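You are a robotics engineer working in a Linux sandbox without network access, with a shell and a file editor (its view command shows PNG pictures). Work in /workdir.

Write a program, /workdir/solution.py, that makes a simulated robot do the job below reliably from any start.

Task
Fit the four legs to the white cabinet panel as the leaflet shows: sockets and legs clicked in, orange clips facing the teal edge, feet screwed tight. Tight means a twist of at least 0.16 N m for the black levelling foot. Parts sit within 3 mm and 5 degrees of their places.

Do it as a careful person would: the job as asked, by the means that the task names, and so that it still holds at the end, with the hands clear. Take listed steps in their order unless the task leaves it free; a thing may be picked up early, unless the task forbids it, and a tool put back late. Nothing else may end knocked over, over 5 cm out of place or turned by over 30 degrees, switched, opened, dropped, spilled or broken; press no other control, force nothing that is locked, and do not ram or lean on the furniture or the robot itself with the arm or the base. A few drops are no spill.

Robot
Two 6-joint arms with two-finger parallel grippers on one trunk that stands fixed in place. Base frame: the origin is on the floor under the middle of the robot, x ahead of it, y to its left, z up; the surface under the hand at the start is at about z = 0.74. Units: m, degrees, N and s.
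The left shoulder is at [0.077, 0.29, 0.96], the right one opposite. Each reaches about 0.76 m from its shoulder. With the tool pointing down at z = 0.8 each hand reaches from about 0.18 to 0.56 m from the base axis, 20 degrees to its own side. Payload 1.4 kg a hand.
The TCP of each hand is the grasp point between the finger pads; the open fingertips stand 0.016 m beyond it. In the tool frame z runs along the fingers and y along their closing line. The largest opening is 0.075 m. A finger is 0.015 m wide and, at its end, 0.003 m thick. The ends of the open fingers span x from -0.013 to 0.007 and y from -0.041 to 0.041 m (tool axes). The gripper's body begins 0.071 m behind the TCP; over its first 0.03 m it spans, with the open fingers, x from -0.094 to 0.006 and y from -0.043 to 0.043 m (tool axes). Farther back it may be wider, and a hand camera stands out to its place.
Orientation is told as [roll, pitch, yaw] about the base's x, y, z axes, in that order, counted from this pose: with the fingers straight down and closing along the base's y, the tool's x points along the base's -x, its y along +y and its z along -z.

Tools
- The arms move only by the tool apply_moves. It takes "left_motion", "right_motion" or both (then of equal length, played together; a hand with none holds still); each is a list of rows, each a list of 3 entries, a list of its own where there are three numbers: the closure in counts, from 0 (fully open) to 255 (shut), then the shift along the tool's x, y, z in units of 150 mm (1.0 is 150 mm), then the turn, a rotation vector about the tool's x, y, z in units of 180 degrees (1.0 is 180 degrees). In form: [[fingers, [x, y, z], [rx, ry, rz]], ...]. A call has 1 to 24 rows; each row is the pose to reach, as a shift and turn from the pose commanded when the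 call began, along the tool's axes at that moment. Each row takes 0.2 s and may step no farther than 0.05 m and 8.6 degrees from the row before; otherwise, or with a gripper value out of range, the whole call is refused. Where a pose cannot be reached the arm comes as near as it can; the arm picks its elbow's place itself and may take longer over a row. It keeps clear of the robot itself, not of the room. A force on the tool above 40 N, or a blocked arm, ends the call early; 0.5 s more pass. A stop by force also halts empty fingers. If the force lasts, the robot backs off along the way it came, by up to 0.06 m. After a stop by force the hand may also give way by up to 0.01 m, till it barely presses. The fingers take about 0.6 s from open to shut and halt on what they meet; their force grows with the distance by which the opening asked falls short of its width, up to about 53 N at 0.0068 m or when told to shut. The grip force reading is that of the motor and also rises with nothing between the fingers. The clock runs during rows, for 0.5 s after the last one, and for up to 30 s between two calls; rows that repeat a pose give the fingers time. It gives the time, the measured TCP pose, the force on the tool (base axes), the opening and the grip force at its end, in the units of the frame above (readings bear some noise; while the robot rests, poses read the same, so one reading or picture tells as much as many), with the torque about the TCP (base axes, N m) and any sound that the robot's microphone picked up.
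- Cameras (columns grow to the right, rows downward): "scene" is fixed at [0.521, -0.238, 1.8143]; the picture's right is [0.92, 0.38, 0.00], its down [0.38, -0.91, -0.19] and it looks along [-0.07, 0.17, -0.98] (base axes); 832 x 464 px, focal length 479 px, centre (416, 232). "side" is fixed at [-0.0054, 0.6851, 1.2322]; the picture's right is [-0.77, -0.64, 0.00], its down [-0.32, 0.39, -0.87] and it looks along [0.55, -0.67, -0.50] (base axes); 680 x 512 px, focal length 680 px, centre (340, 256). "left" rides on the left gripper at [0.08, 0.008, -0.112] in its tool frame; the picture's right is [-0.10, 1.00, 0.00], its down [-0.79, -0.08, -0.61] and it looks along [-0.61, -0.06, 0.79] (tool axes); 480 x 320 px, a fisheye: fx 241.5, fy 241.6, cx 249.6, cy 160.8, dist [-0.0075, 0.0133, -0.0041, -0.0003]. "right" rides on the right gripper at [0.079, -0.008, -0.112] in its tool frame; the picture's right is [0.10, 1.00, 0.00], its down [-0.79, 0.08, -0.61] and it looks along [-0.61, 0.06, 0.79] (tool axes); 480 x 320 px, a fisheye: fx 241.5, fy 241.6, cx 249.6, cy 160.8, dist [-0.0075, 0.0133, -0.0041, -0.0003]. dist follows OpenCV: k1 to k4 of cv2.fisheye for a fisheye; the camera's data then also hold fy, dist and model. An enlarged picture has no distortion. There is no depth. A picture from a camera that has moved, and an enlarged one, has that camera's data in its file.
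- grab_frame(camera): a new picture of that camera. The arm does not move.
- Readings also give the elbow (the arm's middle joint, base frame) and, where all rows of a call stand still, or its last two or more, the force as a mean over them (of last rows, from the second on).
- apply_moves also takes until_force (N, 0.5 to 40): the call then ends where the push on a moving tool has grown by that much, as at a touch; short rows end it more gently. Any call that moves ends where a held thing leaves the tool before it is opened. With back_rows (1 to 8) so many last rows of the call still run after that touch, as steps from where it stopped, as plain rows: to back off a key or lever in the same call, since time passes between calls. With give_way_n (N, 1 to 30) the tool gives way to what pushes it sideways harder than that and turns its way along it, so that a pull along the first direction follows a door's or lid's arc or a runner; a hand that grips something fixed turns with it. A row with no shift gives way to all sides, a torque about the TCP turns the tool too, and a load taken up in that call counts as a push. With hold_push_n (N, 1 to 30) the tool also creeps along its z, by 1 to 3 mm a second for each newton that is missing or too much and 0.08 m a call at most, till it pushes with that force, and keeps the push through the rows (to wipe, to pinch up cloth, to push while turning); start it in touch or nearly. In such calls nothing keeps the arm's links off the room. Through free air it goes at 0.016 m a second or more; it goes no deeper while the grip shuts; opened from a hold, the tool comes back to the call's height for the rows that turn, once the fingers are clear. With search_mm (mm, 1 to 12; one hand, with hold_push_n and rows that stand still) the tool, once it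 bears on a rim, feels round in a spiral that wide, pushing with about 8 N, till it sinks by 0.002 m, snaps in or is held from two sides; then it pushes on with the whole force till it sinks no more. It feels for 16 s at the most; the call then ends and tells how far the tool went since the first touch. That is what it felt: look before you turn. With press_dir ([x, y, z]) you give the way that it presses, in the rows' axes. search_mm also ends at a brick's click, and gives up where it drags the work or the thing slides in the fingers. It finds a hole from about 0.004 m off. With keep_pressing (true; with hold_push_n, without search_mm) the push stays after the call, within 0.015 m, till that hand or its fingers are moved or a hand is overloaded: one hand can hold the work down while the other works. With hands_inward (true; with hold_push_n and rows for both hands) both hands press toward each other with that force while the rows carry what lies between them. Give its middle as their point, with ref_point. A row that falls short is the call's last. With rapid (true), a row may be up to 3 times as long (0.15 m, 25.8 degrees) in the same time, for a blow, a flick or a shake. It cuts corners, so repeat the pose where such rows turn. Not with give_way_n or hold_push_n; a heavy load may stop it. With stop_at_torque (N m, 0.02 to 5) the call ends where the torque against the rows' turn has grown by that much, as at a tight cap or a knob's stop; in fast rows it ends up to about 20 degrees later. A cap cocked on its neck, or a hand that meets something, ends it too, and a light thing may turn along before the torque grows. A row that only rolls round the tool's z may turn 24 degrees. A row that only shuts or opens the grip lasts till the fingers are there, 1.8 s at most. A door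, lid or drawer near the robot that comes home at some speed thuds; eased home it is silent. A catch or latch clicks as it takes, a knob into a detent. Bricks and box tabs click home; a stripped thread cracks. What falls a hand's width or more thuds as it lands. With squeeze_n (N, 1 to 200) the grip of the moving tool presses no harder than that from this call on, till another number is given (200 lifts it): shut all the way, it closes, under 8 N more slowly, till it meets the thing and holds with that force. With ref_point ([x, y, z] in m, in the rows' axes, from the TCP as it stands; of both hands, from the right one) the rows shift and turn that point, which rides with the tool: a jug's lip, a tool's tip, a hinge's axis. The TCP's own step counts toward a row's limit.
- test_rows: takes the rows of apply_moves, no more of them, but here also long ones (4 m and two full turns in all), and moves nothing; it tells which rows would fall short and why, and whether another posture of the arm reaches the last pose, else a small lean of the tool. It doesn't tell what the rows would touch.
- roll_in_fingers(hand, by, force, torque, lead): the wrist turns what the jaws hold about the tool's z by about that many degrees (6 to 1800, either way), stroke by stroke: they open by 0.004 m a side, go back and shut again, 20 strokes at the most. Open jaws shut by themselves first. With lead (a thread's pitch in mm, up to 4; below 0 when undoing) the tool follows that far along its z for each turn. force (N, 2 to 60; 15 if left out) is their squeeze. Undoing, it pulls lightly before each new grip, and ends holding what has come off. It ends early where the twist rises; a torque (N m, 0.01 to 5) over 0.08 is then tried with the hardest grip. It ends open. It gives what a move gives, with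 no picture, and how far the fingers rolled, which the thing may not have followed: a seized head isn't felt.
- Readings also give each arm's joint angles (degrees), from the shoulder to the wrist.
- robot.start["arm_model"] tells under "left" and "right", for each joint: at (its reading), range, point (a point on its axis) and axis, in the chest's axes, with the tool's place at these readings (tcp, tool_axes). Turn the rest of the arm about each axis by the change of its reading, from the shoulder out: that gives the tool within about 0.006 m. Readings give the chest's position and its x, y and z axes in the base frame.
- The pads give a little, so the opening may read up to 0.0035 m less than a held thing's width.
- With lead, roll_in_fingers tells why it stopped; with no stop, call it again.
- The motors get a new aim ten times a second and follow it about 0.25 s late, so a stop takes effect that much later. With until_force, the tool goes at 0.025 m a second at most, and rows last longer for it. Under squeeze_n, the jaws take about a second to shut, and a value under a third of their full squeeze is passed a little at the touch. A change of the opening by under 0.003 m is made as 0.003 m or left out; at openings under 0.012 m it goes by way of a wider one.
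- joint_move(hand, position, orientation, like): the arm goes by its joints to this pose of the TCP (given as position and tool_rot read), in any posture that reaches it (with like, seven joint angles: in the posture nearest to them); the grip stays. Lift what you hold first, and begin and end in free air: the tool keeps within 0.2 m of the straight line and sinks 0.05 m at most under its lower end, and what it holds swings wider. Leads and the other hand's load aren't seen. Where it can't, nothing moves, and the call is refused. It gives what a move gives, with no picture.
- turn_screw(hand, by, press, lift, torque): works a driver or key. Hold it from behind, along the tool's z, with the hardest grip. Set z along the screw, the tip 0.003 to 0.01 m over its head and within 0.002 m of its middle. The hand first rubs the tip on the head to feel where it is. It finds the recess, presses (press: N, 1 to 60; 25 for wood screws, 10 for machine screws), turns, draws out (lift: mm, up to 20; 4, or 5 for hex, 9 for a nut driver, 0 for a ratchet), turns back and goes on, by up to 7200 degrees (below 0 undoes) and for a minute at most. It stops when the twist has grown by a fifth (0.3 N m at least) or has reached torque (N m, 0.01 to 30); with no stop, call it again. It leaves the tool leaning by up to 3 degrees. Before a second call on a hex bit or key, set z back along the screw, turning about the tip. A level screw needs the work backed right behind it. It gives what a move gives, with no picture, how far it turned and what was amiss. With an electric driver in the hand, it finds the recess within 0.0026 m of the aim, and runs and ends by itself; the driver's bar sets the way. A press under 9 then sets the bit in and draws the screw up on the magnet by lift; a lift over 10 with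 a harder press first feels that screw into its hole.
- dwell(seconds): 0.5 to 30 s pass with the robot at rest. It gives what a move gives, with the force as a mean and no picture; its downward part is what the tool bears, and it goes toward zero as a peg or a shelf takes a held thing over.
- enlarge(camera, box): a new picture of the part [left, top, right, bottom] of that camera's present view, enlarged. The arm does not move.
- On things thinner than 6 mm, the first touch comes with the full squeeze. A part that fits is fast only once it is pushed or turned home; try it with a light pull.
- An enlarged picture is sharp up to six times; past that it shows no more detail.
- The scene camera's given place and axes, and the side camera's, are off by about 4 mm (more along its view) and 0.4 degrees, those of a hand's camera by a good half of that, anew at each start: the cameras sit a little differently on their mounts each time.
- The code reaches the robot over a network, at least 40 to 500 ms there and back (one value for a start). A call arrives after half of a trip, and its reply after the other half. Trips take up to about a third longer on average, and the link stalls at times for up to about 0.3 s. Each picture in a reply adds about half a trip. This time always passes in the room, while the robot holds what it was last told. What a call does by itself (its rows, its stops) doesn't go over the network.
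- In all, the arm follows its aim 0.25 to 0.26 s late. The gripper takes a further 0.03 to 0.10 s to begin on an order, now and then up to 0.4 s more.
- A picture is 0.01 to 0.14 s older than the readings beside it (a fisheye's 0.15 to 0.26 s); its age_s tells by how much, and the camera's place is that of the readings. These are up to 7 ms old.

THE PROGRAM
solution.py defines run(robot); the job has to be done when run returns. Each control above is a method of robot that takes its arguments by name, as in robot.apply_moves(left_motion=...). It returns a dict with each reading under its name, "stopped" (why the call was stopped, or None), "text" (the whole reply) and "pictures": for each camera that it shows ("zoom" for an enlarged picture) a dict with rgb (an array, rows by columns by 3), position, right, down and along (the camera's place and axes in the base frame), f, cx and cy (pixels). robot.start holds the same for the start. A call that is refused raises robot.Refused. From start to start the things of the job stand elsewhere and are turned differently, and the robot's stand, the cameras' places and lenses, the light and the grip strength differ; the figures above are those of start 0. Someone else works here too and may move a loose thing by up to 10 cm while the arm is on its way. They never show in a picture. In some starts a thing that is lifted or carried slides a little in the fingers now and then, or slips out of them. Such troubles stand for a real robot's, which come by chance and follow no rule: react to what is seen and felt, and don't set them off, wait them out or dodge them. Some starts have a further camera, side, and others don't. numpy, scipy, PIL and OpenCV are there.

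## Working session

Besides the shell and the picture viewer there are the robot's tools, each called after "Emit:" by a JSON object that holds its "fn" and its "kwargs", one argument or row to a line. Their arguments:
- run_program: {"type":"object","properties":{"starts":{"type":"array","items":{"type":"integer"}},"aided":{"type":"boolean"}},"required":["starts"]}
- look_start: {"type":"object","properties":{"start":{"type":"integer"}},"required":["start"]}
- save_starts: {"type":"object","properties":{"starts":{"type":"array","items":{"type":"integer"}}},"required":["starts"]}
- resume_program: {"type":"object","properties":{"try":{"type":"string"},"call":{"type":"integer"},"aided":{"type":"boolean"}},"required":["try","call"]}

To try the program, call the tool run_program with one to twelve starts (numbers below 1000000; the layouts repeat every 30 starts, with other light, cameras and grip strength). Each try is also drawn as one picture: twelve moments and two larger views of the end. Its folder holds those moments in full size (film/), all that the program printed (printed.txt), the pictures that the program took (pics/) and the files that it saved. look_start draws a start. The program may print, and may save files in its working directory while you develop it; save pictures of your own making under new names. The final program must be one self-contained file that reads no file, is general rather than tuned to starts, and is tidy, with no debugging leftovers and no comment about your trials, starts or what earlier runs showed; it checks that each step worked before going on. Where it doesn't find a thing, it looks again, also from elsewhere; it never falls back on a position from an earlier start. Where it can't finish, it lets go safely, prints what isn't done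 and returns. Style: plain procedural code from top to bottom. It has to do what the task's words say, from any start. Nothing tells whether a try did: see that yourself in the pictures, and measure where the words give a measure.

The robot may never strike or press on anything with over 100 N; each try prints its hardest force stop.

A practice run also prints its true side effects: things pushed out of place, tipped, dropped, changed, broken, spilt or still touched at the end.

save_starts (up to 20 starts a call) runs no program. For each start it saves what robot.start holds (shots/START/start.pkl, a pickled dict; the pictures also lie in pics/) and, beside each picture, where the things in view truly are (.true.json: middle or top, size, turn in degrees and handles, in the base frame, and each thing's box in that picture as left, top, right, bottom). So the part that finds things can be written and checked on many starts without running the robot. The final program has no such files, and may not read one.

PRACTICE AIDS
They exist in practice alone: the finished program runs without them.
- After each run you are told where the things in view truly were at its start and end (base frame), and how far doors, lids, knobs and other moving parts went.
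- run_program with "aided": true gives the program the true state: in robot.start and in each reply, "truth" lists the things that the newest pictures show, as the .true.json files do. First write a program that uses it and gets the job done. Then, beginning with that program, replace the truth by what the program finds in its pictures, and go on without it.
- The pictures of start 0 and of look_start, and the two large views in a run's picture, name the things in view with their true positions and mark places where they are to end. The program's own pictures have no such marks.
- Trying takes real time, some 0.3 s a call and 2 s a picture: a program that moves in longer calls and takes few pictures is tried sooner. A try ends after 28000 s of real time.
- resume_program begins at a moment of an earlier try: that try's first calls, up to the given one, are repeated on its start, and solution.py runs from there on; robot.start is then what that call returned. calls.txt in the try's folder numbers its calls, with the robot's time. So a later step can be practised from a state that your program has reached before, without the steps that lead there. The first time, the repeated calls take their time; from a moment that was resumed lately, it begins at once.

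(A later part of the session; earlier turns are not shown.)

```bash
cd /workdir; cat src/a_core.py src/b_shapes.py
```

```text
"""Fit four legs to the cabinet panel: sockets, legs, clips, feet.

Poses are 4 x 4 matrices in the base frame; lengths are in m and angles in rad.
"""
import cv2
import numpy as np
from scipy.optimize import least_squares
from scipy.spatial.transform import Rotation

DEG = np.pi / 180
TABLE, TABLE_WIDTH = 0.74, 0.794
UP = np.array([0.0, 0.0, 1.0])
HANDS = ("left", "right")

# What the program knows at present; run() fills these in.
JOB = {}
ARM = {}


class Setback(Exception):
    """A step did not work out and has to be tried anew."""


# ---------------------------------------------------------------- poses

def shift(x=0.0, y=0.0, z=0.0):
    steps = np.stack(np.broadcast_arrays(x, y, z), -1)
    pose = np.tile(np.eye(4), steps.shape[:-1] + (1, 1))
    pose[..., :3, 3] = steps
    return pose


def spin(axis, angle):
    i, j = {"x": (1, 2), "y": (2, 0), "z": (0, 1)}[axis]
    pose = np.tile(np.eye(4), np.shape(angle) + (1, 1))
    pose[..., i, i] = pose[..., j, j] = np.cos(angle)
    pose[..., j, i] = np.sin(angle)
    pose[..., i, j] = -np.sin(angle)
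    return pose


def pose_of(vector):
    """The pose for a shift and a rotation vector."""
    pose = shift(*vector[:3])
    pose[:3, :3] = Rotation.from_rotvec(vector[3:]).as_matrix()
    return pose


def vector_of(pose):
    return np.concatenate([pose[..., :3, 3], Rotation.from_matrix(pose[..., :3, :3]).as_rotvec()], -1)


def inverse(pose):
    return np.linalg.inv(pose)


def carry(pose, points):
    """Points given in a frame, seen from outside it."""
    return np.asarray(points) @ np.swapaxes(pose[..., :3, :3], -1, -2) + (
        pose[..., None, :3, 3] if np.ndim(points) > 1 else pose[..., :3, 3])


def length(vectors):
    return np.linalg.norm(vectors, axis=-1)


def unit(vectors):
    return vectors / np.maximum(length(vectors), 1e-12)[..., None]


def wrap(angle):
    return (angle + np.pi) % (2 * np.pi) - np.pi


def heading(pose):
    return np.arctan2(pose[1, 0], pose[0, 0])


def pointing(azimuth, tilt):
    """Fingers down, then swung toward the azimuth by tilt, which lowers the hand's camera."""
    return spin("z", azimuth) @ spin("y", np.pi - tilt)


# ---------------------------------------------------------------- the arms

SHOULDER = {"left": np.array([0.06, 0.3, 0.96]), "right": np.array([0.06, -0.3, 0.96])}
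SHOULDER_LINK, UPPER_ARM, FOREARM, WRIST_LINK, ELBOW_BEND = 0.02, 0.264, 0.2523, 0.074, 13.76 * DEG
TOOL = shift(0.044, 0, 0.1663)
JOINT_AXES = (2, 1, 1, 1, 0, 2)
JOINT_LOW = np.array([-140, -84, 24, -85, -85, -115]) * DEG
JOINT_HIGH = np.array([140, 114, 171, 85, 85, 115]) * DEG
LINK_MASS = np.array([1.47, 0.98, 0.47, 0.4, 0.7])
STIFFNESS = np.array([80.0, 80.0, 80.0, 10.0, 10.0, 10.0])
SAG = np.array([0.03, 0.03, 0.1, 0.28, 0.25, 0.2]) * DEG
FRICTION = np.array([0.12, 0.38, 0.3, 0.28, 0.2, 0.17]) * DEG
# Spread of an arm's errors: joint zeros, sag, place of the shoulder, place of the camera.
ERROR_SPREAD = np.concatenate([
    np.array([1, 1, 1, 4, 2, 4]) * DEG, np.array([0.001, 0.02, 0.04, 0.08, 0.08, 0.001]) * DEG,
    [0.015, 0.01, 0.01, 0.5 * DEG, DEG, 0.01 * DEG], [0.002, 0.002, 0.004], [0.25 * DEG] * 3])
FULL_GAP = 0.075


def links(hand, q):
    """The frames of the six joints and of the tool."""
    q = np.moveaxis(q, -1, 0)
    steps = [shift(*SHOULDER[hand]) @ spin("z", q[0]), shift(SHOULDER_LINK) @ spin("y", q[1]),
             shift(z=UPPER_ARM) @ spin("y", q[2] - ELBOW_BEND), shift(z=FOREARM) @ spin("y", q[3] + ELBOW_BEND),
             shift(z=WRIST_LINK) @ spin("x", q[4]), spin("z", q[5]), TOOL]
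    frames = [steps[0]]
    for step in steps[1:]:
        frames.append(frames[-1] @ step)
    return np.stack(frames, -3)


def joints(hand, tool):
    """Joint angles for tool poses; out of reach, the elbow comes out straight and so beyond its range."""
    x, y, z = np.moveaxis((tool @ inverse(TOOL))[..., :3, 3] - SHOULDER[hand], -1, 0)
    pan = np.arctan2(y, x)
    turned = spin("z", -pan) @ tool
    pitch = np.arctan2(turned[..., 0, 2], turned[..., 2, 2]) % (2 * np.pi)
    wrist = spin("y", -pitch) @ turned
    out, up = np.hypot(x, y) - SHOULDER_LINK - WRIST_LINK * np.sin(pitch), z - WRIST_LINK * np.cos(pitch)
    elbow = np.arccos(np.clip((out**2 + up**2 - UPPER_ARM**2 - FOREARM**2) / (2 * UPPER_ARM * FOREARM), -1, 1))
    lift = np.arctan2(out, up) - np.arctan2(FOREARM * np.sin(elbow), UPPER_ARM + FOREARM * np.cos(elbow))
    return np.stack([pan, lift, elbow + ELBOW_BEND, pitch - lift - elbow - ELBOW_BEND,
                     np.arctan2(-wrist[..., 1, 2], wrist[..., 2, 2]),
                     np.arctan2(-wrist[..., 0, 1], wrist[..., 0, 0])], -1)


def slack(q):
    """How far the joints are from the ends of their ranges."""
    return np.minimum(q - JOINT_LOW, JOINT_HIGH - q).min(-1)


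def torques(frames, point, force):
    """Joint torques from a force at a point."""
    axes = np.stack([frames[..., j, :3, axis] for j, axis in enumerate(JOINT_AXES)], -2)
    return (axes * np.cross(point[..., None, :] - frames[..., :6, :3, 3], force)).sum(-1)


def sag(hand, q, errors):
    frames = links(hand, q)
    at, tool = frames[..., :3, 3], frames[..., 5, :, :]
    middles = [(at[..., k, :] + at[..., k + 1, :]) / 2 for k in (1, 2, 3)]
    middles += [carry(tool, (0, 0, 0.02)), carry(tool, (0.012, 0, 0.08))]
    load = sum(torques(frames, middle, -9.81 * mass * UP) * (np.arange(6) <= k + 1)
               for k, (middle, mass) in enumerate(zip(middles, LINK_MASS)))
    return load * (SAG + errors[6:12])


def mount(hand, errors):
    return shift(*SHOULDER[hand]) @ pose_of(errors[12:18]) @ shift(*-SHOULDER[hand])


def true_links(hand, q, errors=None):
    """Where the arm truly is when its motors read q."""
    errors = ARM[hand]["errors"] if errors is None else errors
    return mount(hand, errors) @ links(hand, q + errors[:6] + sag(hand, q, errors))


def motor_angles(hand, tool, force=None, point=(0, 0, 0)):
    """What to tell the motors so that the tool truly gets there and presses with that force at that point of it.

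    For a pose out of reach, all angles lie far beyond their ranges.
    """
    errors = ARM[hand]["errors"]
    q = joints(hand, inverse(mount(hand, errors)) @ tool)
    aim = q - errors[:6] - sag(hand, q, errors)
    if force is not None:
        frames = links(hand, q)
        aim += torques(frames, carry(frames[..., 6, :, :], point), force) * (1 / STIFFNESS + SAG)
    return np.where(q[..., 2:3] > ELBOW_BEND + 1e-6, aim, -np.pi)


# ---------------------------------------------------------------- talking to the robot

def ask(control, **arguments):
    """Call the robot and keep its latest readings and what it heard."""
    reply = getattr(JOB["robot"], control)(**arguments)
    if "left_position" in reply:
        JOB["readings"] = reply
    JOB["snaps"] += "snap" in str(reply.get("heard", ""))
    return reply


def reading(hand, name):
    return np.array(JOB["readings"][f"{hand}_{name}"])


def read_pose(hand):
    pose = shift(*reading(hand, "position"))
    pose[:3, :3] = Rotation.from_euler("xyz", reading(hand, "tool_rot"), degrees=True).as_matrix()
    return pose @ pointing(0, 0)


def read_angles(hand):
    return joints(hand, read_pose(hand))


def tool_pose(hand):
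    return true_links(hand, read_angles(hand))[6]


def small_steps(hand, waypoints, pace):
    """Joint angles, one set a row, along straight lines in joint space through the waypoints."""
    rows, last = [], ARM[hand]["aim"]
    for q in waypoints:
        poses = links(hand, np.linspace(last, q, 13))[:, 6]
        moves = vector_of(inverse(poses[:-1]) @ poses[1:])
        count = 12 * max(length(moves[:, :3]).max() / 0.047, length(moves[:, 3:]).max() / (8.2 * DEG)) / pace
        rows += list(np.linspace(last, q, max(int(np.ceil(count)), 1) + 1)[1:])
        last = q
    return rows


def drive(hand, waypoints, pace=1.0, rest=0, **options):
    """Move through the waypoints (motor angles). Returns why the arm stopped early, or None."""
    arm = ARM[hand]
    if slack(np.array(waypoints)).min() < -30 * DEG:
        raise Setback(f"the {hand} arm does not reach there")
    todo = small_steps(hand, np.clip(waypoints, JOINT_LOW, JOINT_HIGH), pace)
    todo += todo[-1:] * rest
    while todo:
        moves = vector_of(inverse(links(hand, arm["aim"])[6]) @ links(hand, np.array(todo[:24]))[:, 6])
        count = int(np.argmax(np.append(length(moves[:, 3:]) > 170 * DEG, True)))
        rows = [[arm["fingers"], (move[:3] / 0.15).tolist(), (move[3:] / np.pi).tolist()] for move in moves[:count]]
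        reply = ask("apply_moves", **{hand + "_motion": rows}, **options)
        trouble = reply["stopped"] or next((key for key in reply if "out of reach" in key), None)
        if trouble:
            # The aim that rows count from is now unknown, so set it anew.
            joint_move(hand, np.clip(read_angles(hand), JOINT_LOW + DEG / 4, JOINT_HIGH - DEG / 4))
            return trouble
        arm["aim"], todo = todo[count - 1], todo[count:]
    return None


def move(hand, waypoints, pace=1.0, rest=0):
    trouble = drive(hand, waypoints, pace, rest)
    if trouble:
        raise Setback(f"the {hand} arm stopped: {trouble}")


def set_fingers(hand, gap):
    """Open to that gap, or with 0 shut with the full force."""
    counts = int(round(255 * (1 - gap / FULL_GAP)))
    if counts != ARM[hand]["fingers"]:
        ARM[hand]["fingers"] = counts
        drive(hand, [ARM[hand]["aim"]], rest=3)


def gap_of(hand):
    return float(reading(hand, "finger_gap"))


def joint_move(hand, q):
    pose = links(hand, q)[6]
    angles = Rotation.from_matrix((pose @ pointing(0, 0))[:3, :3]).as_euler("xyz", degrees=True)
    reply = ask("joint_move", hand=hand, position=pose[:3, 3].tolist(), orientation=angles.tolist())
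    ARM[hand]["aim"] = read_angles(hand) if reply["stopped"] else q


# ---------------------------------------------------------------- pictures

def camera_pose(picture):
    pose = shift(*picture["position"])
    pose[:3, :3] = np.array([picture["right"], picture["down"], picture["along"]]).T
    return pose


def view_of(picture, pose):
    return {"rgb": np.asarray(picture["rgb"], np.float32), "pose": pose, "f": picture["f"],
            "centre": np.array([picture["cx"], picture["cy"]]), "hidden": []}


def project(view, points):
    seen = carry(inverse(view["pose"]), points)
    return seen[..., :2] / np.maximum(seen[..., 2:], 1e-3) * view["f"] + view["centre"]


def sample(image, pixels):
    """Image values at pixel positions of shape (rows, columns, 2)."""
    pixels = (pixels - 0.5).astype(np.float32)
    return cv2.remap(image, pixels[..., 0], pixels[..., 1], cv2.INTER_LINEAR, borderMode=cv2.BORDER_REPLICATE)


def within(view, pixels, margin=2):
    return ((pixels > margin) & (pixels < np.array(view["rgb"].shape[1::-1]) - margin)).all(-1)


def scene_view(box=None):
    if box is None:
        picture = ask("grab_frame", camera="scene")["pictures"]["scene"]
    else:
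        picture = ask("enlarge", camera="scene", box=[int(round(edge)) for edge in box])["pictures"]["zoom"]
    return view_of(picture, shift(z=JOB["scene_lift"]) @ camera_pose(picture))


def fisheye_pixels(hand, tool, points):
    lens = ARM[hand]["lens"]
    seen = carry(inverse(tool @ ARM[hand]["camera"]), points)
    return unit(seen[..., :2]) * np.arctan2(length(seen[..., :2]), seen[..., 2])[..., None] * lens[0] + lens[1:]


def hand_view(hand, points, margin=8):
    """An enlarged picture from the hand's camera that takes in these points, taken with the arm at rest."""
    arm = ARM[hand]
    for _ in range(4):
        tool = tool_pose(hand)
        pixels = fisheye_pixels(hand, tool, points)
        low = np.clip(pixels.min(0) - margin, (70, 0), (350, 240))
        high = np.clip(pixels.max(0) + margin, low + 80, (430, 320))
        picture = ask("enlarge", camera=hand, box=[int(edge) for edge in (*low, *high)])["pictures"]["zoom"]
        on_camera = inverse(read_pose(hand) @ arm["camera"]) @ camera_pose(picture)
        if length(on_camera[:3, 3]) < 0.003:
            break
        ask("dwell", seconds=1.0)
    view = view_of(picture, tool @ arm["camera"] @ pose_of(arm["errors"][18:]) @ on_camera)
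    view["on_camera"] = on_camera
    for side in (-1, 1):
        finger = [(x, side * (gap_of(hand) / 2 + y), z) for x, z, thick in FINGER for y in (-0.002, thick + 0.002)]
        view["hidden"].append(project(view, carry(tool, finger)))
    view["hidden"].append(project(view, carry(tool, box_corners(GRIPPER_BODY))))
    return view


# ---------------------------------------------------------------- shapes

# Tubes round the z axis: inner radius, outer radius, bottom, top. Boxes: two opposite corners.
TUBES = {
    "socket": [(0, 0.0073, 0, 0.012), (0, 0.0275, 0.012, 0.016), (0.0175, 0.0217, 0.016, 0.040)],
    "leg": [(0, 0.016, 0, 0.064), (0, 0.0155, 0.064, 0.100)],
    "clip": [(0.0168, 0.022, 0, 0.016)],
    "foot": [(0.0168, 0.021, 0, 0.024), (0, 0.0278, 0.024, 0.034)],
    "shoulder": [(0, 0.06, -0.1, 0.065)],
    "mast": [(0, 0.06, 0.8, 1.8)],
}
BOXES = {
    "clip": [((0.021, -0.006, 0, 0.036, 0.006, 0.016)), ((0.036, -0.022, 0, 0.040, 0.022, 0.016))],
    "panel": [(-0.12, -0.15, -0.018, 0.126, 0.15, 0)],
    "rack": [(-0.032, -0.078, -0.016, 0.032, 0.078, 0)],
    "leaflet": [(0, -0.21, -0.02, 0.3, 0.21, 0)],
    "beam": [(-0.08, -0.43, 0.80, 0.165, 0.43, 0.872)],
    "table": [(-2, -2, -1, 2, 2, 0)],
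    "cabinet": [(0.1, -1, -0.5, 1.2, -0.015, 0.185)],
}
BODY = [{"kind": "beam", "pose": np.eye(4)}, {"kind": "mast", "pose": np.eye(4)}] + [
    {"kind": "shoulder", "pose": shift(*SHOULDER[hand])} for hand in HANDS]
HEIGHT = {"socket": 0.040, "leg": 0.100, "clip": 0.016, "foot": 0.034, "panel": 0, "beam": 0.872}
NEEDED = {"socket": 4, "leg": 4, "clip": 2, "foot": 4}
PITCH = 0.004
# The tilts at which a part can come to rest.
RESTS = {"socket": (0, 29, 104, 180), "leg": (90, 0), "clip": (0,), "foot": (0, 74, 180)}
# The panel's frame lies in the middle of its white top, with x toward the teal edge.
PANEL_TOP = TABLE + 0.018
HOLES = np.array([(x, y, 0) for x in (-0.075, 0.075) for y in (-0.105, 0.105)])
# Corners of a finger in the tool frame: x, z and its thickness there.
FINGER = ((0.008, 0.018, 0.003), (-0.009, 0.018, 0.003), (0.008, -0.072, 0.024), (-0.094, -0.052, 0.024))
FINGERTIP = np.array([(x, y, 0.016) for x in (-0.008, 0.007) for y in (-0.003, 0.003)])
GRIPPER_BODY = (-0.1, -0.06, -0.105, 0.012, 0.06, -0.069)
CAMERA_TILT = 38 * DEG


def circle(radius, z, count):
    angles = np.arange(count) * 2 * np.pi / count
    return np.stack([radius * np.cos(angles), radius * np.sin(angles), np.full(count, z)], -1)


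def box_corners(box):
    return np.array([(box[i], box[j], box[k]) for i in (0, 3) for j in (1, 4) for k in (2, 5)])


def hull_points(kind, count=12):
    """Points that span a thing."""
    rings = [circle(outer, z, count) for _, outer, *ends in TUBES.get(kind, []) for z in ends]
    return np.concatenate(rings + [box_corners(box) for box in BOXES.get(kind, [])])


def outline(thing):
    return carry(thing["pose"], hull_points(thing["kind"]))


def middle(kind, pose):
    return carry(pose, (0, 0, HEIGHT[kind] / 2))


def distance(kind, points):
    """How far points in a thing's own frame lie outside it."""
    radius, z = np.hypot(points[..., 0], points[..., 1]), points[..., 2]
    excesses = [np.stack([np.maximum(radius - outer, (inner or -1) - radius), np.maximum(low - z, z - high)], -1)
                for inner, outer, low, high in TUBES.get(kind, [])]
    excesses += [np.maximum(np.array(box[:3]) - points, points - box[3:]) for box in BOXES.get(kind, [])]
    return np.min([length(np.maximum(excess, 0)) + np.minimum(excess.max(-1), 0) for excess in excesses], 0)


def first_hit(kind, eye, rays):
    """How far unit rays from the eye go till they meet a thing, in its own frame."""
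    rays = np.where(np.abs(rays) < 1e-9, 1e-9, rays)
    flat = (rays[:, :2] ** 2).sum(1)
    nearest = -rays[:, :2] @ eye[:2] / flat
    passing = eye[:2] @ eye[:2] - nearest**2 * flat
    hits = []
    for inner, outer, low, high in TUBES.get(kind, []):
        bore, body = (np.sqrt(np.maximum(radius**2 - passing, 0) / flat) for radius in (inner, outer - 5e-5))
        ends = (np.array([[low + 5e-5], [high - 5e-5]]) - eye[2]) / rays[:, 2]
        enter, leave = np.maximum(ends.min(0), nearest - body), np.minimum(ends.max(0), nearest + body)
        enter = np.where(np.abs(enter - nearest) < bore, nearest + bore, enter)
        hits.append(np.where(enter < leave, enter, np.inf))
    for box in BOXES.get(kind, []):
        ends = (np.reshape(box, (2, 1, 3)) + [[[5e-5]], [[-5e-5]]] - eye) / rays
        enter, leave = ends.min(0).max(1), ends.max(0).min(1)
        hits.append(np.where(enter < leave, enter, np.inf))
    return np.min(hits, 0)


def lines(ends, spacing):
    """Points and directions along straight edges."""
    points, ways = [], []
    for start, end in np.array(ends, float).reshape(-1, 2, 3):
        count = max(int(length(end - start) / spacing), 1)
        points.append(start + (end - start) * (np.arange(count)[:, None] + 0.5) / count)
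        ways.append(np.tile(unit(end - start), (count, 1)))
    return points, ways


def edges(kind, eye, spacing):
    """Points and directions along a thing's sharp edges and, as seen from the eye, its round sides."""
    if kind == "panel":
        corners = [(-0.12, -0.15, 0), (0.12, -0.15, 0), (0.12, 0.15, 0), (-0.12, 0.15, 0)]
        points, ways = lines([(corners[k - 1], corners[k]) for k in range(4)], spacing)
        ring = circle(0.0077, 0, 20)
        return points + [hole + ring for hole in HOLES], ways + [unit(np.cross(ring, UP))] * 4
    ends, rings = [], []
    for inner, outer, low, high in TUBES.get(kind, []):
        rings += [circle(radius, z, int(2 * np.pi * radius / spacing))
                  for radius in (inner, outer) for z in (low, high)
                  if radius and not any(other[1] > outer and z in other[2:] for other in TUBES[kind])]
        for side in (-1, 1):
            angle = np.arctan2(eye[1], eye[0]) + side * np.arccos(outer / max(length(eye[:2]), outer))
            ends += [(outer * np.cos(angle), outer * np.sin(angle), z) for z in (low, high)]
    for box in BOXES.get(kind, []):
        corners = box_corners(box)
        ends += [corners[n] for k in range(8) for bit in (1, 2, 4) if not k & bit for n in (k, k + bit)]
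    points, ways = lines(ends, spacing)
    return points + rings, ways + [unit(np.cross(UP, ring)) for ring in rings]
```

```bash
cd /workdir; cat src/c_vision.py
```

```text
# ---------------------------------------------------------------- fitting shapes to pictures

def tones(view, kind):
    """Three images: one that is higher on this kind of thing than around it, the brightness, and their scale."""
    key = kind if kind in ("panel", "clip") else "grey"
    if key not in view:
        rgb = cv2.GaussianBlur(view["rgb"], (0, 0), 0.6)
        mix = {"panel": (0.3, 0, 0.7), "clip": (1.6, -2.4, 0), "grey": (-2.5, 0, 1.6)}[key]
        view[key] = rgb @ np.float32(mix), rgb.sum(2), cv2.blur(rgb.mean(2), (7, 7)) + 25
    return view[key]


def hide(view, things):
    """Leave out of later fits the parts of the picture that these things cover."""
    covered = [project(view, 1.04 * points - 0.04 * points.mean(0)) for points in map(outline, things)
               if carry(inverse(view["pose"]), points.mean(0))[2] > 0.05]
    mask = np.zeros(view["rgb"].shape[:2], np.uint8)
    for pixels in view["hidden"] + covered:
        cv2.fillConvexPoly(mask, cv2.convexHull(np.clip(pixels, -3000, 3000).astype(np.int32)), 1)
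    view["open"] = 1 - cv2.dilate(mask, np.ones((5, 5))).astype(np.float32)
    view["open"][[0, 1, -2, -1]] = view["open"][:, [0, 1, -2, -1]] = 0


def pixel_size(view, point):
    return length(point - view["pose"][:3, 3]) / view["f"]


def visible_edges(view, kind, pose, spacing):
    """Edge points in view, their pixels, the normals there (outward on the outline) and which are outline."""
    eye = carry(inverse(pose), view["pose"][:3, 3])
    points, ways = map(np.concatenate, edges(kind, eye, spacing))
    rays = unit(points - eye)
    across = np.cross(rays, ways)
    keep, across = length(across) > 0.2, unit(across)
    outer = np.ones(len(points), bool)
    if kind != "panel":
        def free(offset):
            return np.isinf(first_hit(kind, eye, unit(points + offset * across - eye)))
        near = 3.5 * pixel_size(view, pose[:3, 3])
        ahead, behind = free(0.0001), free(-0.0002)
        outer = ahead != behind
        keep &= (first_hit(kind, eye, rays) > length(points - eye) - 0.0005) & (outer | ~(free(near) | free(-near)))
        across[behind] *= -1
    world = carry(pose, points[keep])
    pixels = project(view, world)
    normals = unit(project(view, carry(pose, (points + 1e-4 * ways)[keep])) - pixels)[:, ::-1] * (1, -1)
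    outward = project(view, carry(pose, (points + 1e-4 * across)[keep])) - pixels
    normals *= np.sign((normals * outward).sum(1))[:, None]
    shown = carry(inverse(view["pose"]), world)[:, 2] > 0.03
    return world[shown], pixels[shown], normals[shown], outer[keep][shown]


def edge_steps(view, kind, pixels, normals, outer, half):
    """The step in tone across each edge point, at several places of each.

    A grey part may be lighter or darker than what lies behind it, unless that is known to be the table.
    """
    tone, light = (sample(image, pixels - half * normals[:, None]) - sample(image, pixels + half * normals[:, None])
                   for image in tones(view, kind)[:2])
    if kind not in ("panel", "clip"):
        plain = on_table(on_ray(view, pixels.mean(1), TABLE), 0.004) & view.get("plain", True)
        tone = np.where(plain[:, None], tone, np.hypot(tone, 0.25 * light))
    return np.where(outer[:, None], tone, np.abs(light)) * sample(view["open"], pixels)


def rough_match(view, kind, pose, reach):
    """Slide a thing level within reach to where the picture bears it out best. Returns the pose and its merit."""
    _, pixels, normals, outer = visible_edges(view, kind, pose, 0.005)
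    if len(pixels) < 8:
        return pose, 0.0
    step = max(0.002, reach / 17)
    grid = np.arange(-reach, reach + 1e-6, step)
    slides = np.stack(np.meshgrid(grid, grid, [0.0]), -1).reshape(-1, 3)
    centre = middle(kind, pose)
    moved = pixels[:, None] + project(view, centre + slides) - project(view, centre)
    steps = edge_steps(view, kind, moved, normals, outer, max(0.8 * step / pixel_size(view, centre), 1.3))
    merits = (np.clip(steps / sample(tones(view, kind)[2], moved) / 0.35, -0.3, 1) - 0.3).sum(0)
    return shift(*slides[merits.argmax()]) @ pose, merits.max()


def fit(view, kind, pose, spread, reaches, axes=np.eye(3)):
    """Refine a pose on the picture's edges, searching ever nearer (reaches, in m).

    The spread tells how far it may be off in shift and turn, along these axes. Returns the pose, the
    share of the visible outline that was found, how many points that outline has, and a merit.
    """
    centre = middle(kind, pose)
    size, frame = pixel_size(view, centre), shift(*centre)
    frame[:3, :3] = axes
    start, change, prior = inverse(frame) @ pose, np.zeros(6), np.diag(1 / np.square(spread))
    result = {"kind": kind, "pose": pose, "share": 0.0, "outline": 0, "merit": -99.0}
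    for reach in reaches:
        reach = max(reach / size, 2.0)
        points, pixels, normals, outer = visible_edges(view, kind, pose, 0.004 if kind == "panel" else 0.002)
        if len(points) < 8:
            return result
        offsets = np.arange(-np.ceil(reach), np.ceil(reach) + 0.1, 0.5)
        places = pixels[:, None] + offsets[:, None] * normals[:, None]
        steps = np.maximum(edge_steps(view, kind, places, normals, outer, 1.0), 0)
        best = (np.sqrt(steps) * np.exp(-0.5 * (offsets / reach) ** 2)).argmax(1)
        around = np.clip(best[:, None] + np.arange(-3, 4), 0, len(offsets) - 1)
        peaks = np.take_along_axis(steps, around, 1)
        strength = peaks.max(1) / sample(tones(view, kind)[2], pixels[:, None])[:, 0]
        peaks = np.maximum(peaks - 0.5 * peaks.max(1, keepdims=True), 0) + 1e-9
        misses = (peaks * offsets[around]).sum(1) / peaks.sum(1)
        shown = sample(view["open"], pixels[:, None])[:, 0] > 0.99
        trust = np.clip(strength / 0.12 - 0.5, 0, 1) * np.where(outer, 1, 0.3) * shown
        slopes = np.stack([((project(view, points + 1e-5 * axis) - pixels) * normals).sum(1) / 1e-5
                           for axis in axes.T], 1)
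        slopes = np.hstack([slopes, np.cross(carry(inverse(frame), points) - change[:3], slopes)])
        step = np.zeros(6)
        for scale in (reach, reach / 2, reach / 3, reach / 4):
            weights = trust / (scale**2 + (misses - slopes @ step) ** 2)
            information = slopes.T * weights @ slopes / 3
            step = np.linalg.solve(information + prior, slopes.T * weights @ misses / 3 - prior @ change)
        change = change + step
        pose = frame @ pose_of(change) @ start
        found = trust * (np.abs(misses - slopes @ step) < max(0.0007 / size, 1.4))
    count = max((outer & shown).sum(), 1)
    merit = found[outer].sum() - 0.5 * count + (found / 0.3 - 0.45)[~outer & shown].sum() * 0.5
    return {"kind": kind, "pose": pose, "share": found[outer].sum() / count, "outline": count, "merit": merit}


# ---------------------------------------------------------------- finding things

def support(point):
    """The height of what lies under a point: the panel, a rack or the table."""
    for thing in JOB["fixtures"] + [JOB["panel"]]:
        local = carry(inverse(thing["pose"]), point) * (1, 1, 0)
        if thing["kind"] in ("panel", "rack") and distance(thing["kind"], local) <= 0:
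            return thing["pose"][2, 3], thing["kind"]
    return TABLE, "table"


def resting(kind, point, tilt, azimuth):
    """The pose of a part that rests at that tilt with its middle over the point."""
    pose = spin("z", azimuth) @ spin("y", tilt * DEG) @ shift(z=-HEIGHT[kind] / 2)
    height, under = support(point)
    sunk = 0.012 if (kind, tilt, under) == ("socket", 0, "rack") else 0
    return shift(point[0], point[1], height - sunk - carry(pose, hull_points(kind))[:, 2].min()) @ pose


def on_ray(view, pixels, z):
    """The points at height z that show at these pixels."""
    rays = np.insert((pixels - view["centre"]) / view["f"], 2, 1, -1) @ view["pose"][:3, :3].T
    return view["pose"][:3, 3] + rays * (z - view["pose"][2, 3]) / np.minimum(rays[..., 2:], -1e-3)


def end_for_end(leg):
    return leg @ shift(z=HEIGHT["leg"]) @ spin("y", np.pi)


def ridges(view, leg):
    """How plainly the ridges of a thread show at the top of a leg with this pose."""
    eye = carry(inverse(leg), view["pose"][:3, 3])
    around, z = np.meshgrid(np.arctan2(eye[1], eye[0]) + np.linspace(-0.8, 0.8, 7), np.linspace(0.069, 0.097, 57),
                            indexing="ij")
    pixels = project(view, carry(leg, np.stack([0.0155 * np.cos(around), 0.0155 * np.sin(around), z], -1)))
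    shades = np.diff(np.log(sample(tones(view, "leg")[1], pixels) + 30)) * sample(view["open"], pixels)[:, 1:]
    return np.abs(shades @ (np.hanning(56) * np.exp(2j * np.pi * z[0, 1:] / PITCH))).mean()


def thread_up(view, leg, guesses):
    """Turn a leg's pose so that its top is the threaded end. A guess is overruled only by plain ridges."""
    alike = [guess[:3, 2] @ leg[:3, 2] for guess in guesses if abs(guess[:3, 2] @ leg[:3, 2]) > 0.7]
    leg = end_for_end(leg) if sum(alike) < 0 else leg
    bar = 3 * ridges(view, leg) + 0.1 if alike else ridges(view, leg)
    return end_for_end(leg) if ridges(view, end_for_end(leg)) > bar else leg


def match(view, kind, point, reach, guesses=()):
    """The best fit of a part of this kind near the point, resting in any way or posed as guessed."""
    trials = []
    for tilt in RESTS[kind]:
        turns = 24 if kind == "clip" else 1 if tilt % 180 == 0 else 18 if kind == "leg" else 12
        for azimuth in np.arange(turns) * (np.pi if kind == "leg" else 2 * np.pi) / turns:
            height = middle(kind, resting(kind, point, tilt, azimuth))[2]
            pose = resting(kind, on_ray(view, project(view, point), height), tilt, azimuth)
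            trials.append((*rough_match(view, kind, pose, reach), tilt))
    trials.sort(key=lambda trial: -trial[1])
    tilts = [trial[2] for trial in trials]
    spread, reaches = (0.005, 0.005, 0.0015, 0.06, 0.06, 0.2), (0.004, 0.003, 0.002, 0.001, 0.001)
    parts = [fit(view, kind, rough_match(view, kind, pose, share * reach)[0], spread, reaches)
             for pose in guesses for share in (0, 0.3, 1)]
    for rank, (pose, _, tilt) in enumerate(trials):
        if rank < 2 or tilts.index(tilt) == rank and rank < 16:
            parts.append(fit(view, kind, pose, spread, reaches))
            parts[-1]["merit"] -= 18 * (tilt == 180)
    part = max(parts, key=lambda part: part["merit"])
    if kind == "leg":
        part["pose"] = thread_up(view, part["pose"], guesses)
    return part


def blobs(view, mask, smallest, largest):
    """Points on the table where the mask is thickest, within these radii."""
    depth = cv2.distanceTransform(mask.astype(np.uint8), cv2.DIST_L2, 5)
    points = []
    while len(points) < 60:
        row, column = np.unravel_index(depth.argmax(), depth.shape)
        point = on_ray(view, np.array([column, row]) + 0.5, TABLE + 0.018)
        radius = depth[row, column]
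        if radius < max(smallest / pixel_size(view, point), 2):
            break
        if radius * pixel_size(view, point) < largest:
            points.append(point)
        cv2.circle(depth, (int(column), int(row)), int(1.6 * radius) + 1, 0, -1)
    return points


def is_seen(part):
    return part["share"] > 0.55 and part["share"] * part["outline"] > 45


def filling(view, mask, part):
    """How much of a part's inside the mask takes up."""
    centre = middle(part["kind"], part["pose"])
    points = centre + np.multiply.outer((0.3, 0.5, 0.7), carry(part["pose"], hull_points(part["kind"])) - centre)
    shown = sample(view["open"], project(view, points))
    return (sample(mask.astype(np.float32), project(view, points)) * shown).sum() / max(shown.sum(), 1)


def covers(thing, point):
    """Whether a point lies in a thing, or among the props behind the leaflet."""
    kind, local = thing["kind"], carry(inverse(thing["pose"]), point)
    if kind == "leaflet":
        return local[2] < 0.006 and abs(local[1]) < 0.24
    return distance(kind, local) < 0.006 or kind in RESTS and length(local - HEIGHT[kind] / 2 * UP) < 0.025


def count_of(kind, place):
    return sum(part["kind"] == kind for part in JOB[place])


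def parts_in(view, known):
    """The loose parts in a picture, beside the things known already."""
    hide(view, known)
    red, green, blue = cv2.split(np.log(cv2.GaussianBlur(view["rgb"], (0, 0), 1.2) + 10))
    pixels = np.stack(np.meshgrid(*map(np.arange, red.shape[::-1])), -1)
    table = on_table(on_ray(view, pixels, TABLE + 0.018), -0.005) & (view["open"] > 0)
    if table.sum() < 2000:
        return []
    wood = np.percentile((red - blue)[table], 65)
    is_wood = table & (np.abs(red - blue - wood) < 0.1)
    darkness = np.median(red[is_wood]) - red
    grey = (wood - red + blue + 0.25 * np.clip(darkness - 0.5, 0, 1) > 0.28) & (darkness > -0.1) & (green - red < 0.2)
    orange = (table & (red - green > np.median((red - green)[is_wood]) + 0.26)).astype(np.uint8)
    for contour in cv2.findContours(orange, cv2.RETR_EXTERNAL, cv2.CHAIN_APPROX_SIMPLE)[0]:
        cv2.fillConvexPoly(orange, cv2.convexHull(contour), 1)
    found = []
    for kinds, mask, smallest in ((("clip",), orange > 0, 0.008), (("socket", "foot", "leg"), grey, 0.012)):
        kinds = [kind for kind in kinds if count_of(kind, "fitted") < NEEDED[kind]]
        for point in blobs(view, mask & table, smallest, 0.036) if kinds else ():
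            if any(covers(part, point) for part in found):
                continue
            part = max((match(view, kind, point, 0.034 if kind == "leg" else 0.014) for kind in kinds),
                       key=lambda part: part["merit"])
            point = middle(part["kind"], part["pose"])
            is_new = on_table(point, -0.02) and not any(covers(other, point) for other in found + known)
            if is_new and is_seen(part) and part["share"] * filling(view, mask, part) > 0.42:
                found.append(part)
    return found


def find_board(view, likeness, corners, xs, ys, turns):
    """Where a flat thing with these corners stands out most among the places given: contrast and pose."""
    points, ways = map(np.concatenate, lines([(corners[k - 1], corners[k]) for k in range(4)], 0.03))
    inward = corners.mean(0) - points
    inward = 0.008 * unit(inward - ways * (inward * ways).sum(1, keepdims=True))
    x, y = (grid.ravel() for grid in np.meshgrid(xs, ys))
    best = (-1.0, None)
    for turn in turns * DEG:
        poses = shift(x, y) @ spin("z", turn)
        inner, outer = (project(view, carry(poses, points + side * inward)) for side in (1, -1))
        steps = np.clip(sample(likeness, inner) - sample(likeness, outer), -0.2, 0.4) * within(view, outer)
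        if steps.mean(1).max() > best[0]:
            best = steps.mean(1).max(), poses[steps.mean(1).argmax()]
    return best


def top_corners(kind):
    return box_corners(BOXES[kind][0])[[1, 3, 7, 5]]


def find_panel(view):
    """Find the white panel anywhere before the robot, and which of its long edges is the teal one."""
    corners = top_corners("panel") + PANEL_TOP * UP
    contrast, pose = find_board(view, np.log(tones(view, "panel")[0] + 25), corners, np.arange(0.25, 0.75, 0.008),
                                np.arange(-0.3, 0.3, 0.008), np.arange(0, 180, 4))
    pose = shift(z=PANEL_TOP) @ pose
    label = np.stack(np.meshgrid(np.linspace(0.095, 0.125, 9), np.linspace(-0.04, 0.04, 15), 0.0), -1)[:, :, 0]
    teal = [np.diff(np.log(sample(view["rgb"], project(view, carry(pose, label * (side, 1, 1)))) + 10))[..., 0].mean()
            for side in (1, -1)]
    move_panel(pose @ spin("z", np.pi * (teal[1] > teal[0])))
    hide(view, JOB["fitted"])
    panel = fit(view, "panel", JOB["panel"]["pose"], (0.01, 0.01, 0.01, 0.003, 0.003, 0.1),
                (0.012, 0.008, 0.005, 0.003, 0.002, 0.001))
    if panel["share"] < 0.6 or abs(teal[1] - teal[0]) < 0.05:
        raise Setback("the panel is not to be seen")
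    move_panel(panel["pose"])


def move_panel(pose):
    """Take this as the panel's pose, set level, with all that is fitted to it."""
    pose = shift(pose[0, 3], pose[1, 3], PANEL_TOP) @ spin("z", heading(pose))
    change = pose @ inverse(JOB["panel"]["pose"])
    for thing in JOB["fitted"] + [JOB["panel"]]:
        thing["pose"] = change @ thing["pose"]


def find_table(view):
    """The x of the table's front edge and the y of its left and right edges; it is darker beyond them."""
    x, y = JOB["panel"]["pose"][:2, 3]
    xs, ys = np.arange(x + 0.2, 0.12, -0.002), np.arange(y - 0.52, y + 0.52, 0.002)
    pixels = project(view, np.stack(np.meshgrid(xs, ys, TABLE, indexing="ij"), -1)[:, :, 0])
    green = np.ma.array(np.log(sample(view["rgb"], pixels)[..., 1] + 10), mask=sample(view["open"], pixels) < 0.99)

    def drops(image):
        steps = np.ma.sort(image[:, :-9] - np.ma.maximum(image[:, 3:-6], image[:, 9:]), 0)
        usual = steps[steps.count(0) * 7 // 10, np.arange(steps.shape[1])].filled(0)
        return np.pad(np.clip(usual, 0, 0.3) * (steps.count(0) > 40), (1, 8))

    span = round(TABLE_WIDTH / 0.002)
    right = np.argmax(drops(green[:200])[span:] + drops(green[:200, ::-1])[::-1][:-span])
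    fronts = drops(green[:, right:right + span].T) * (xs < x - 0.13)
    return xs[np.argmax(np.append(fronts[:-1] > 0.14, True))], ys[right + span], ys[right]


def on_table(point, inset):
    front, left, right = JOB["table"]
    return (point[..., 0] > front + inset) & (point[..., 0] < 0.9) & (
        point[..., 1] < left - inset) & (point[..., 1] > right + inset)


def find_fixtures(view):
    """The racks, the leaflet, the table and the cabinet along its right edge."""
    x, y = JOB["panel"]["pose"][:2, 3]
    fixtures = []
    red, green, blue = cv2.split(np.log(cv2.GaussianBlur(view["rgb"], (0, 0), 1.5) + 10))
    for side in (-1, 1):
        contrast, pose = find_board(view, green - blue, top_corners("rack") + (TABLE + 0.016) * UP,
                                    x + np.arange(-0.2, 0.2, 0.005), y + side * np.arange(0.14, 0.36, 0.005),
                                    np.arange(0, 180, 4))
        if contrast > 0.2:
            fixtures.append({"kind": "rack", "pose": shift(z=TABLE + 0.016) @ pose})
    lean = shift(z=TABLE) @ spin("y", -60 * DEG)
    paper = cv2.morphologyEx(blue - red + 0.3 * blue, cv2.MORPH_CLOSE, np.ones((5, 5)))
    contrast, pose = find_board(view, paper, carry(lean, top_corners("leaflet")), x + np.arange(0.12, 0.42, 0.006),
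                                y + np.arange(-0.25, 0.25, 0.008), np.arange(-24, 25, 2))
    fixtures.append({"kind": "leaflet", "pose": pose @ lean})
    hide(view, fixtures + [JOB["panel"]])
    JOB["table"] = find_table(view)
    return fixtures + [{"kind": "table", "pose": shift(z=TABLE)},
                       {"kind": "cabinet", "pose": shift(0, JOB["table"][2], TABLE)}]


def find_trunk(view):
    """The robot's own trunk as the scene camera has it, which is off by as much as all else that it sees."""
    hide(view, [])
    beam = fit(dict(view, plain=False), "beam", np.eye(4), (0.008, 0.008, 1e-4, 1e-4, 1e-4, 0.004),
               (0.016, 0.012, 0.008, 0.005, 0.003))
    return [dict(thing, pose=beam["pose"] @ thing["pose"]) for thing in BODY]


def sharp_scene(whole):
    """The scene camera's picture, pieced together from enlarged ones where the work lies."""
    size = np.array(whole["rgb"].shape[1::-1])
    zoom = min((whole["pose"][2, 3] - TABLE) / whole["f"] / 0.001, 6)
    view = {"rgb": cv2.resize(whole["rgb"], None, fx=zoom, fy=zoom), "pose": whole["pose"], "f": whole["f"] * zoom,
            "centre": whole["centre"] * zoom, "hidden": []}
    points = np.stack(np.meshgrid(np.arange(0.1, 0.9, 0.02), np.arange(-0.7, 0.7, 0.02), TABLE), -1).reshape(-1, 3)
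    pixels = project(whole, points[on_table(points, -0.06)])
    pixels, tile = pixels[within(whole, pixels)], size / zoom
    low, high = pixels.min(0), pixels.max(0)
    starts = [np.linspace(first, max(last - span, first), int((last - first) / span) + 1)
              for first, last, span in zip(low, high, tile)]
    for corner in np.stack(np.meshgrid(*starts), -1).reshape(-1, 2):
        if ((pixels > corner) & (pixels < corner + tile)).all(1).any():
            paste(view, scene_view([*corner, *np.minimum(corner + tile, size)]))
    return view


def paste(view, piece):
    scale = view["f"] / piece["f"]
    offset = view["centre"] - 0.5 - scale * (piece["centre"] - 0.5)
    cv2.warpAffine(piece["rgb"], np.c_[scale * np.eye(2), offset], view["rgb"].shape[1::-1], view["rgb"],
                   borderMode=cv2.BORDER_TRANSPARENT)
```

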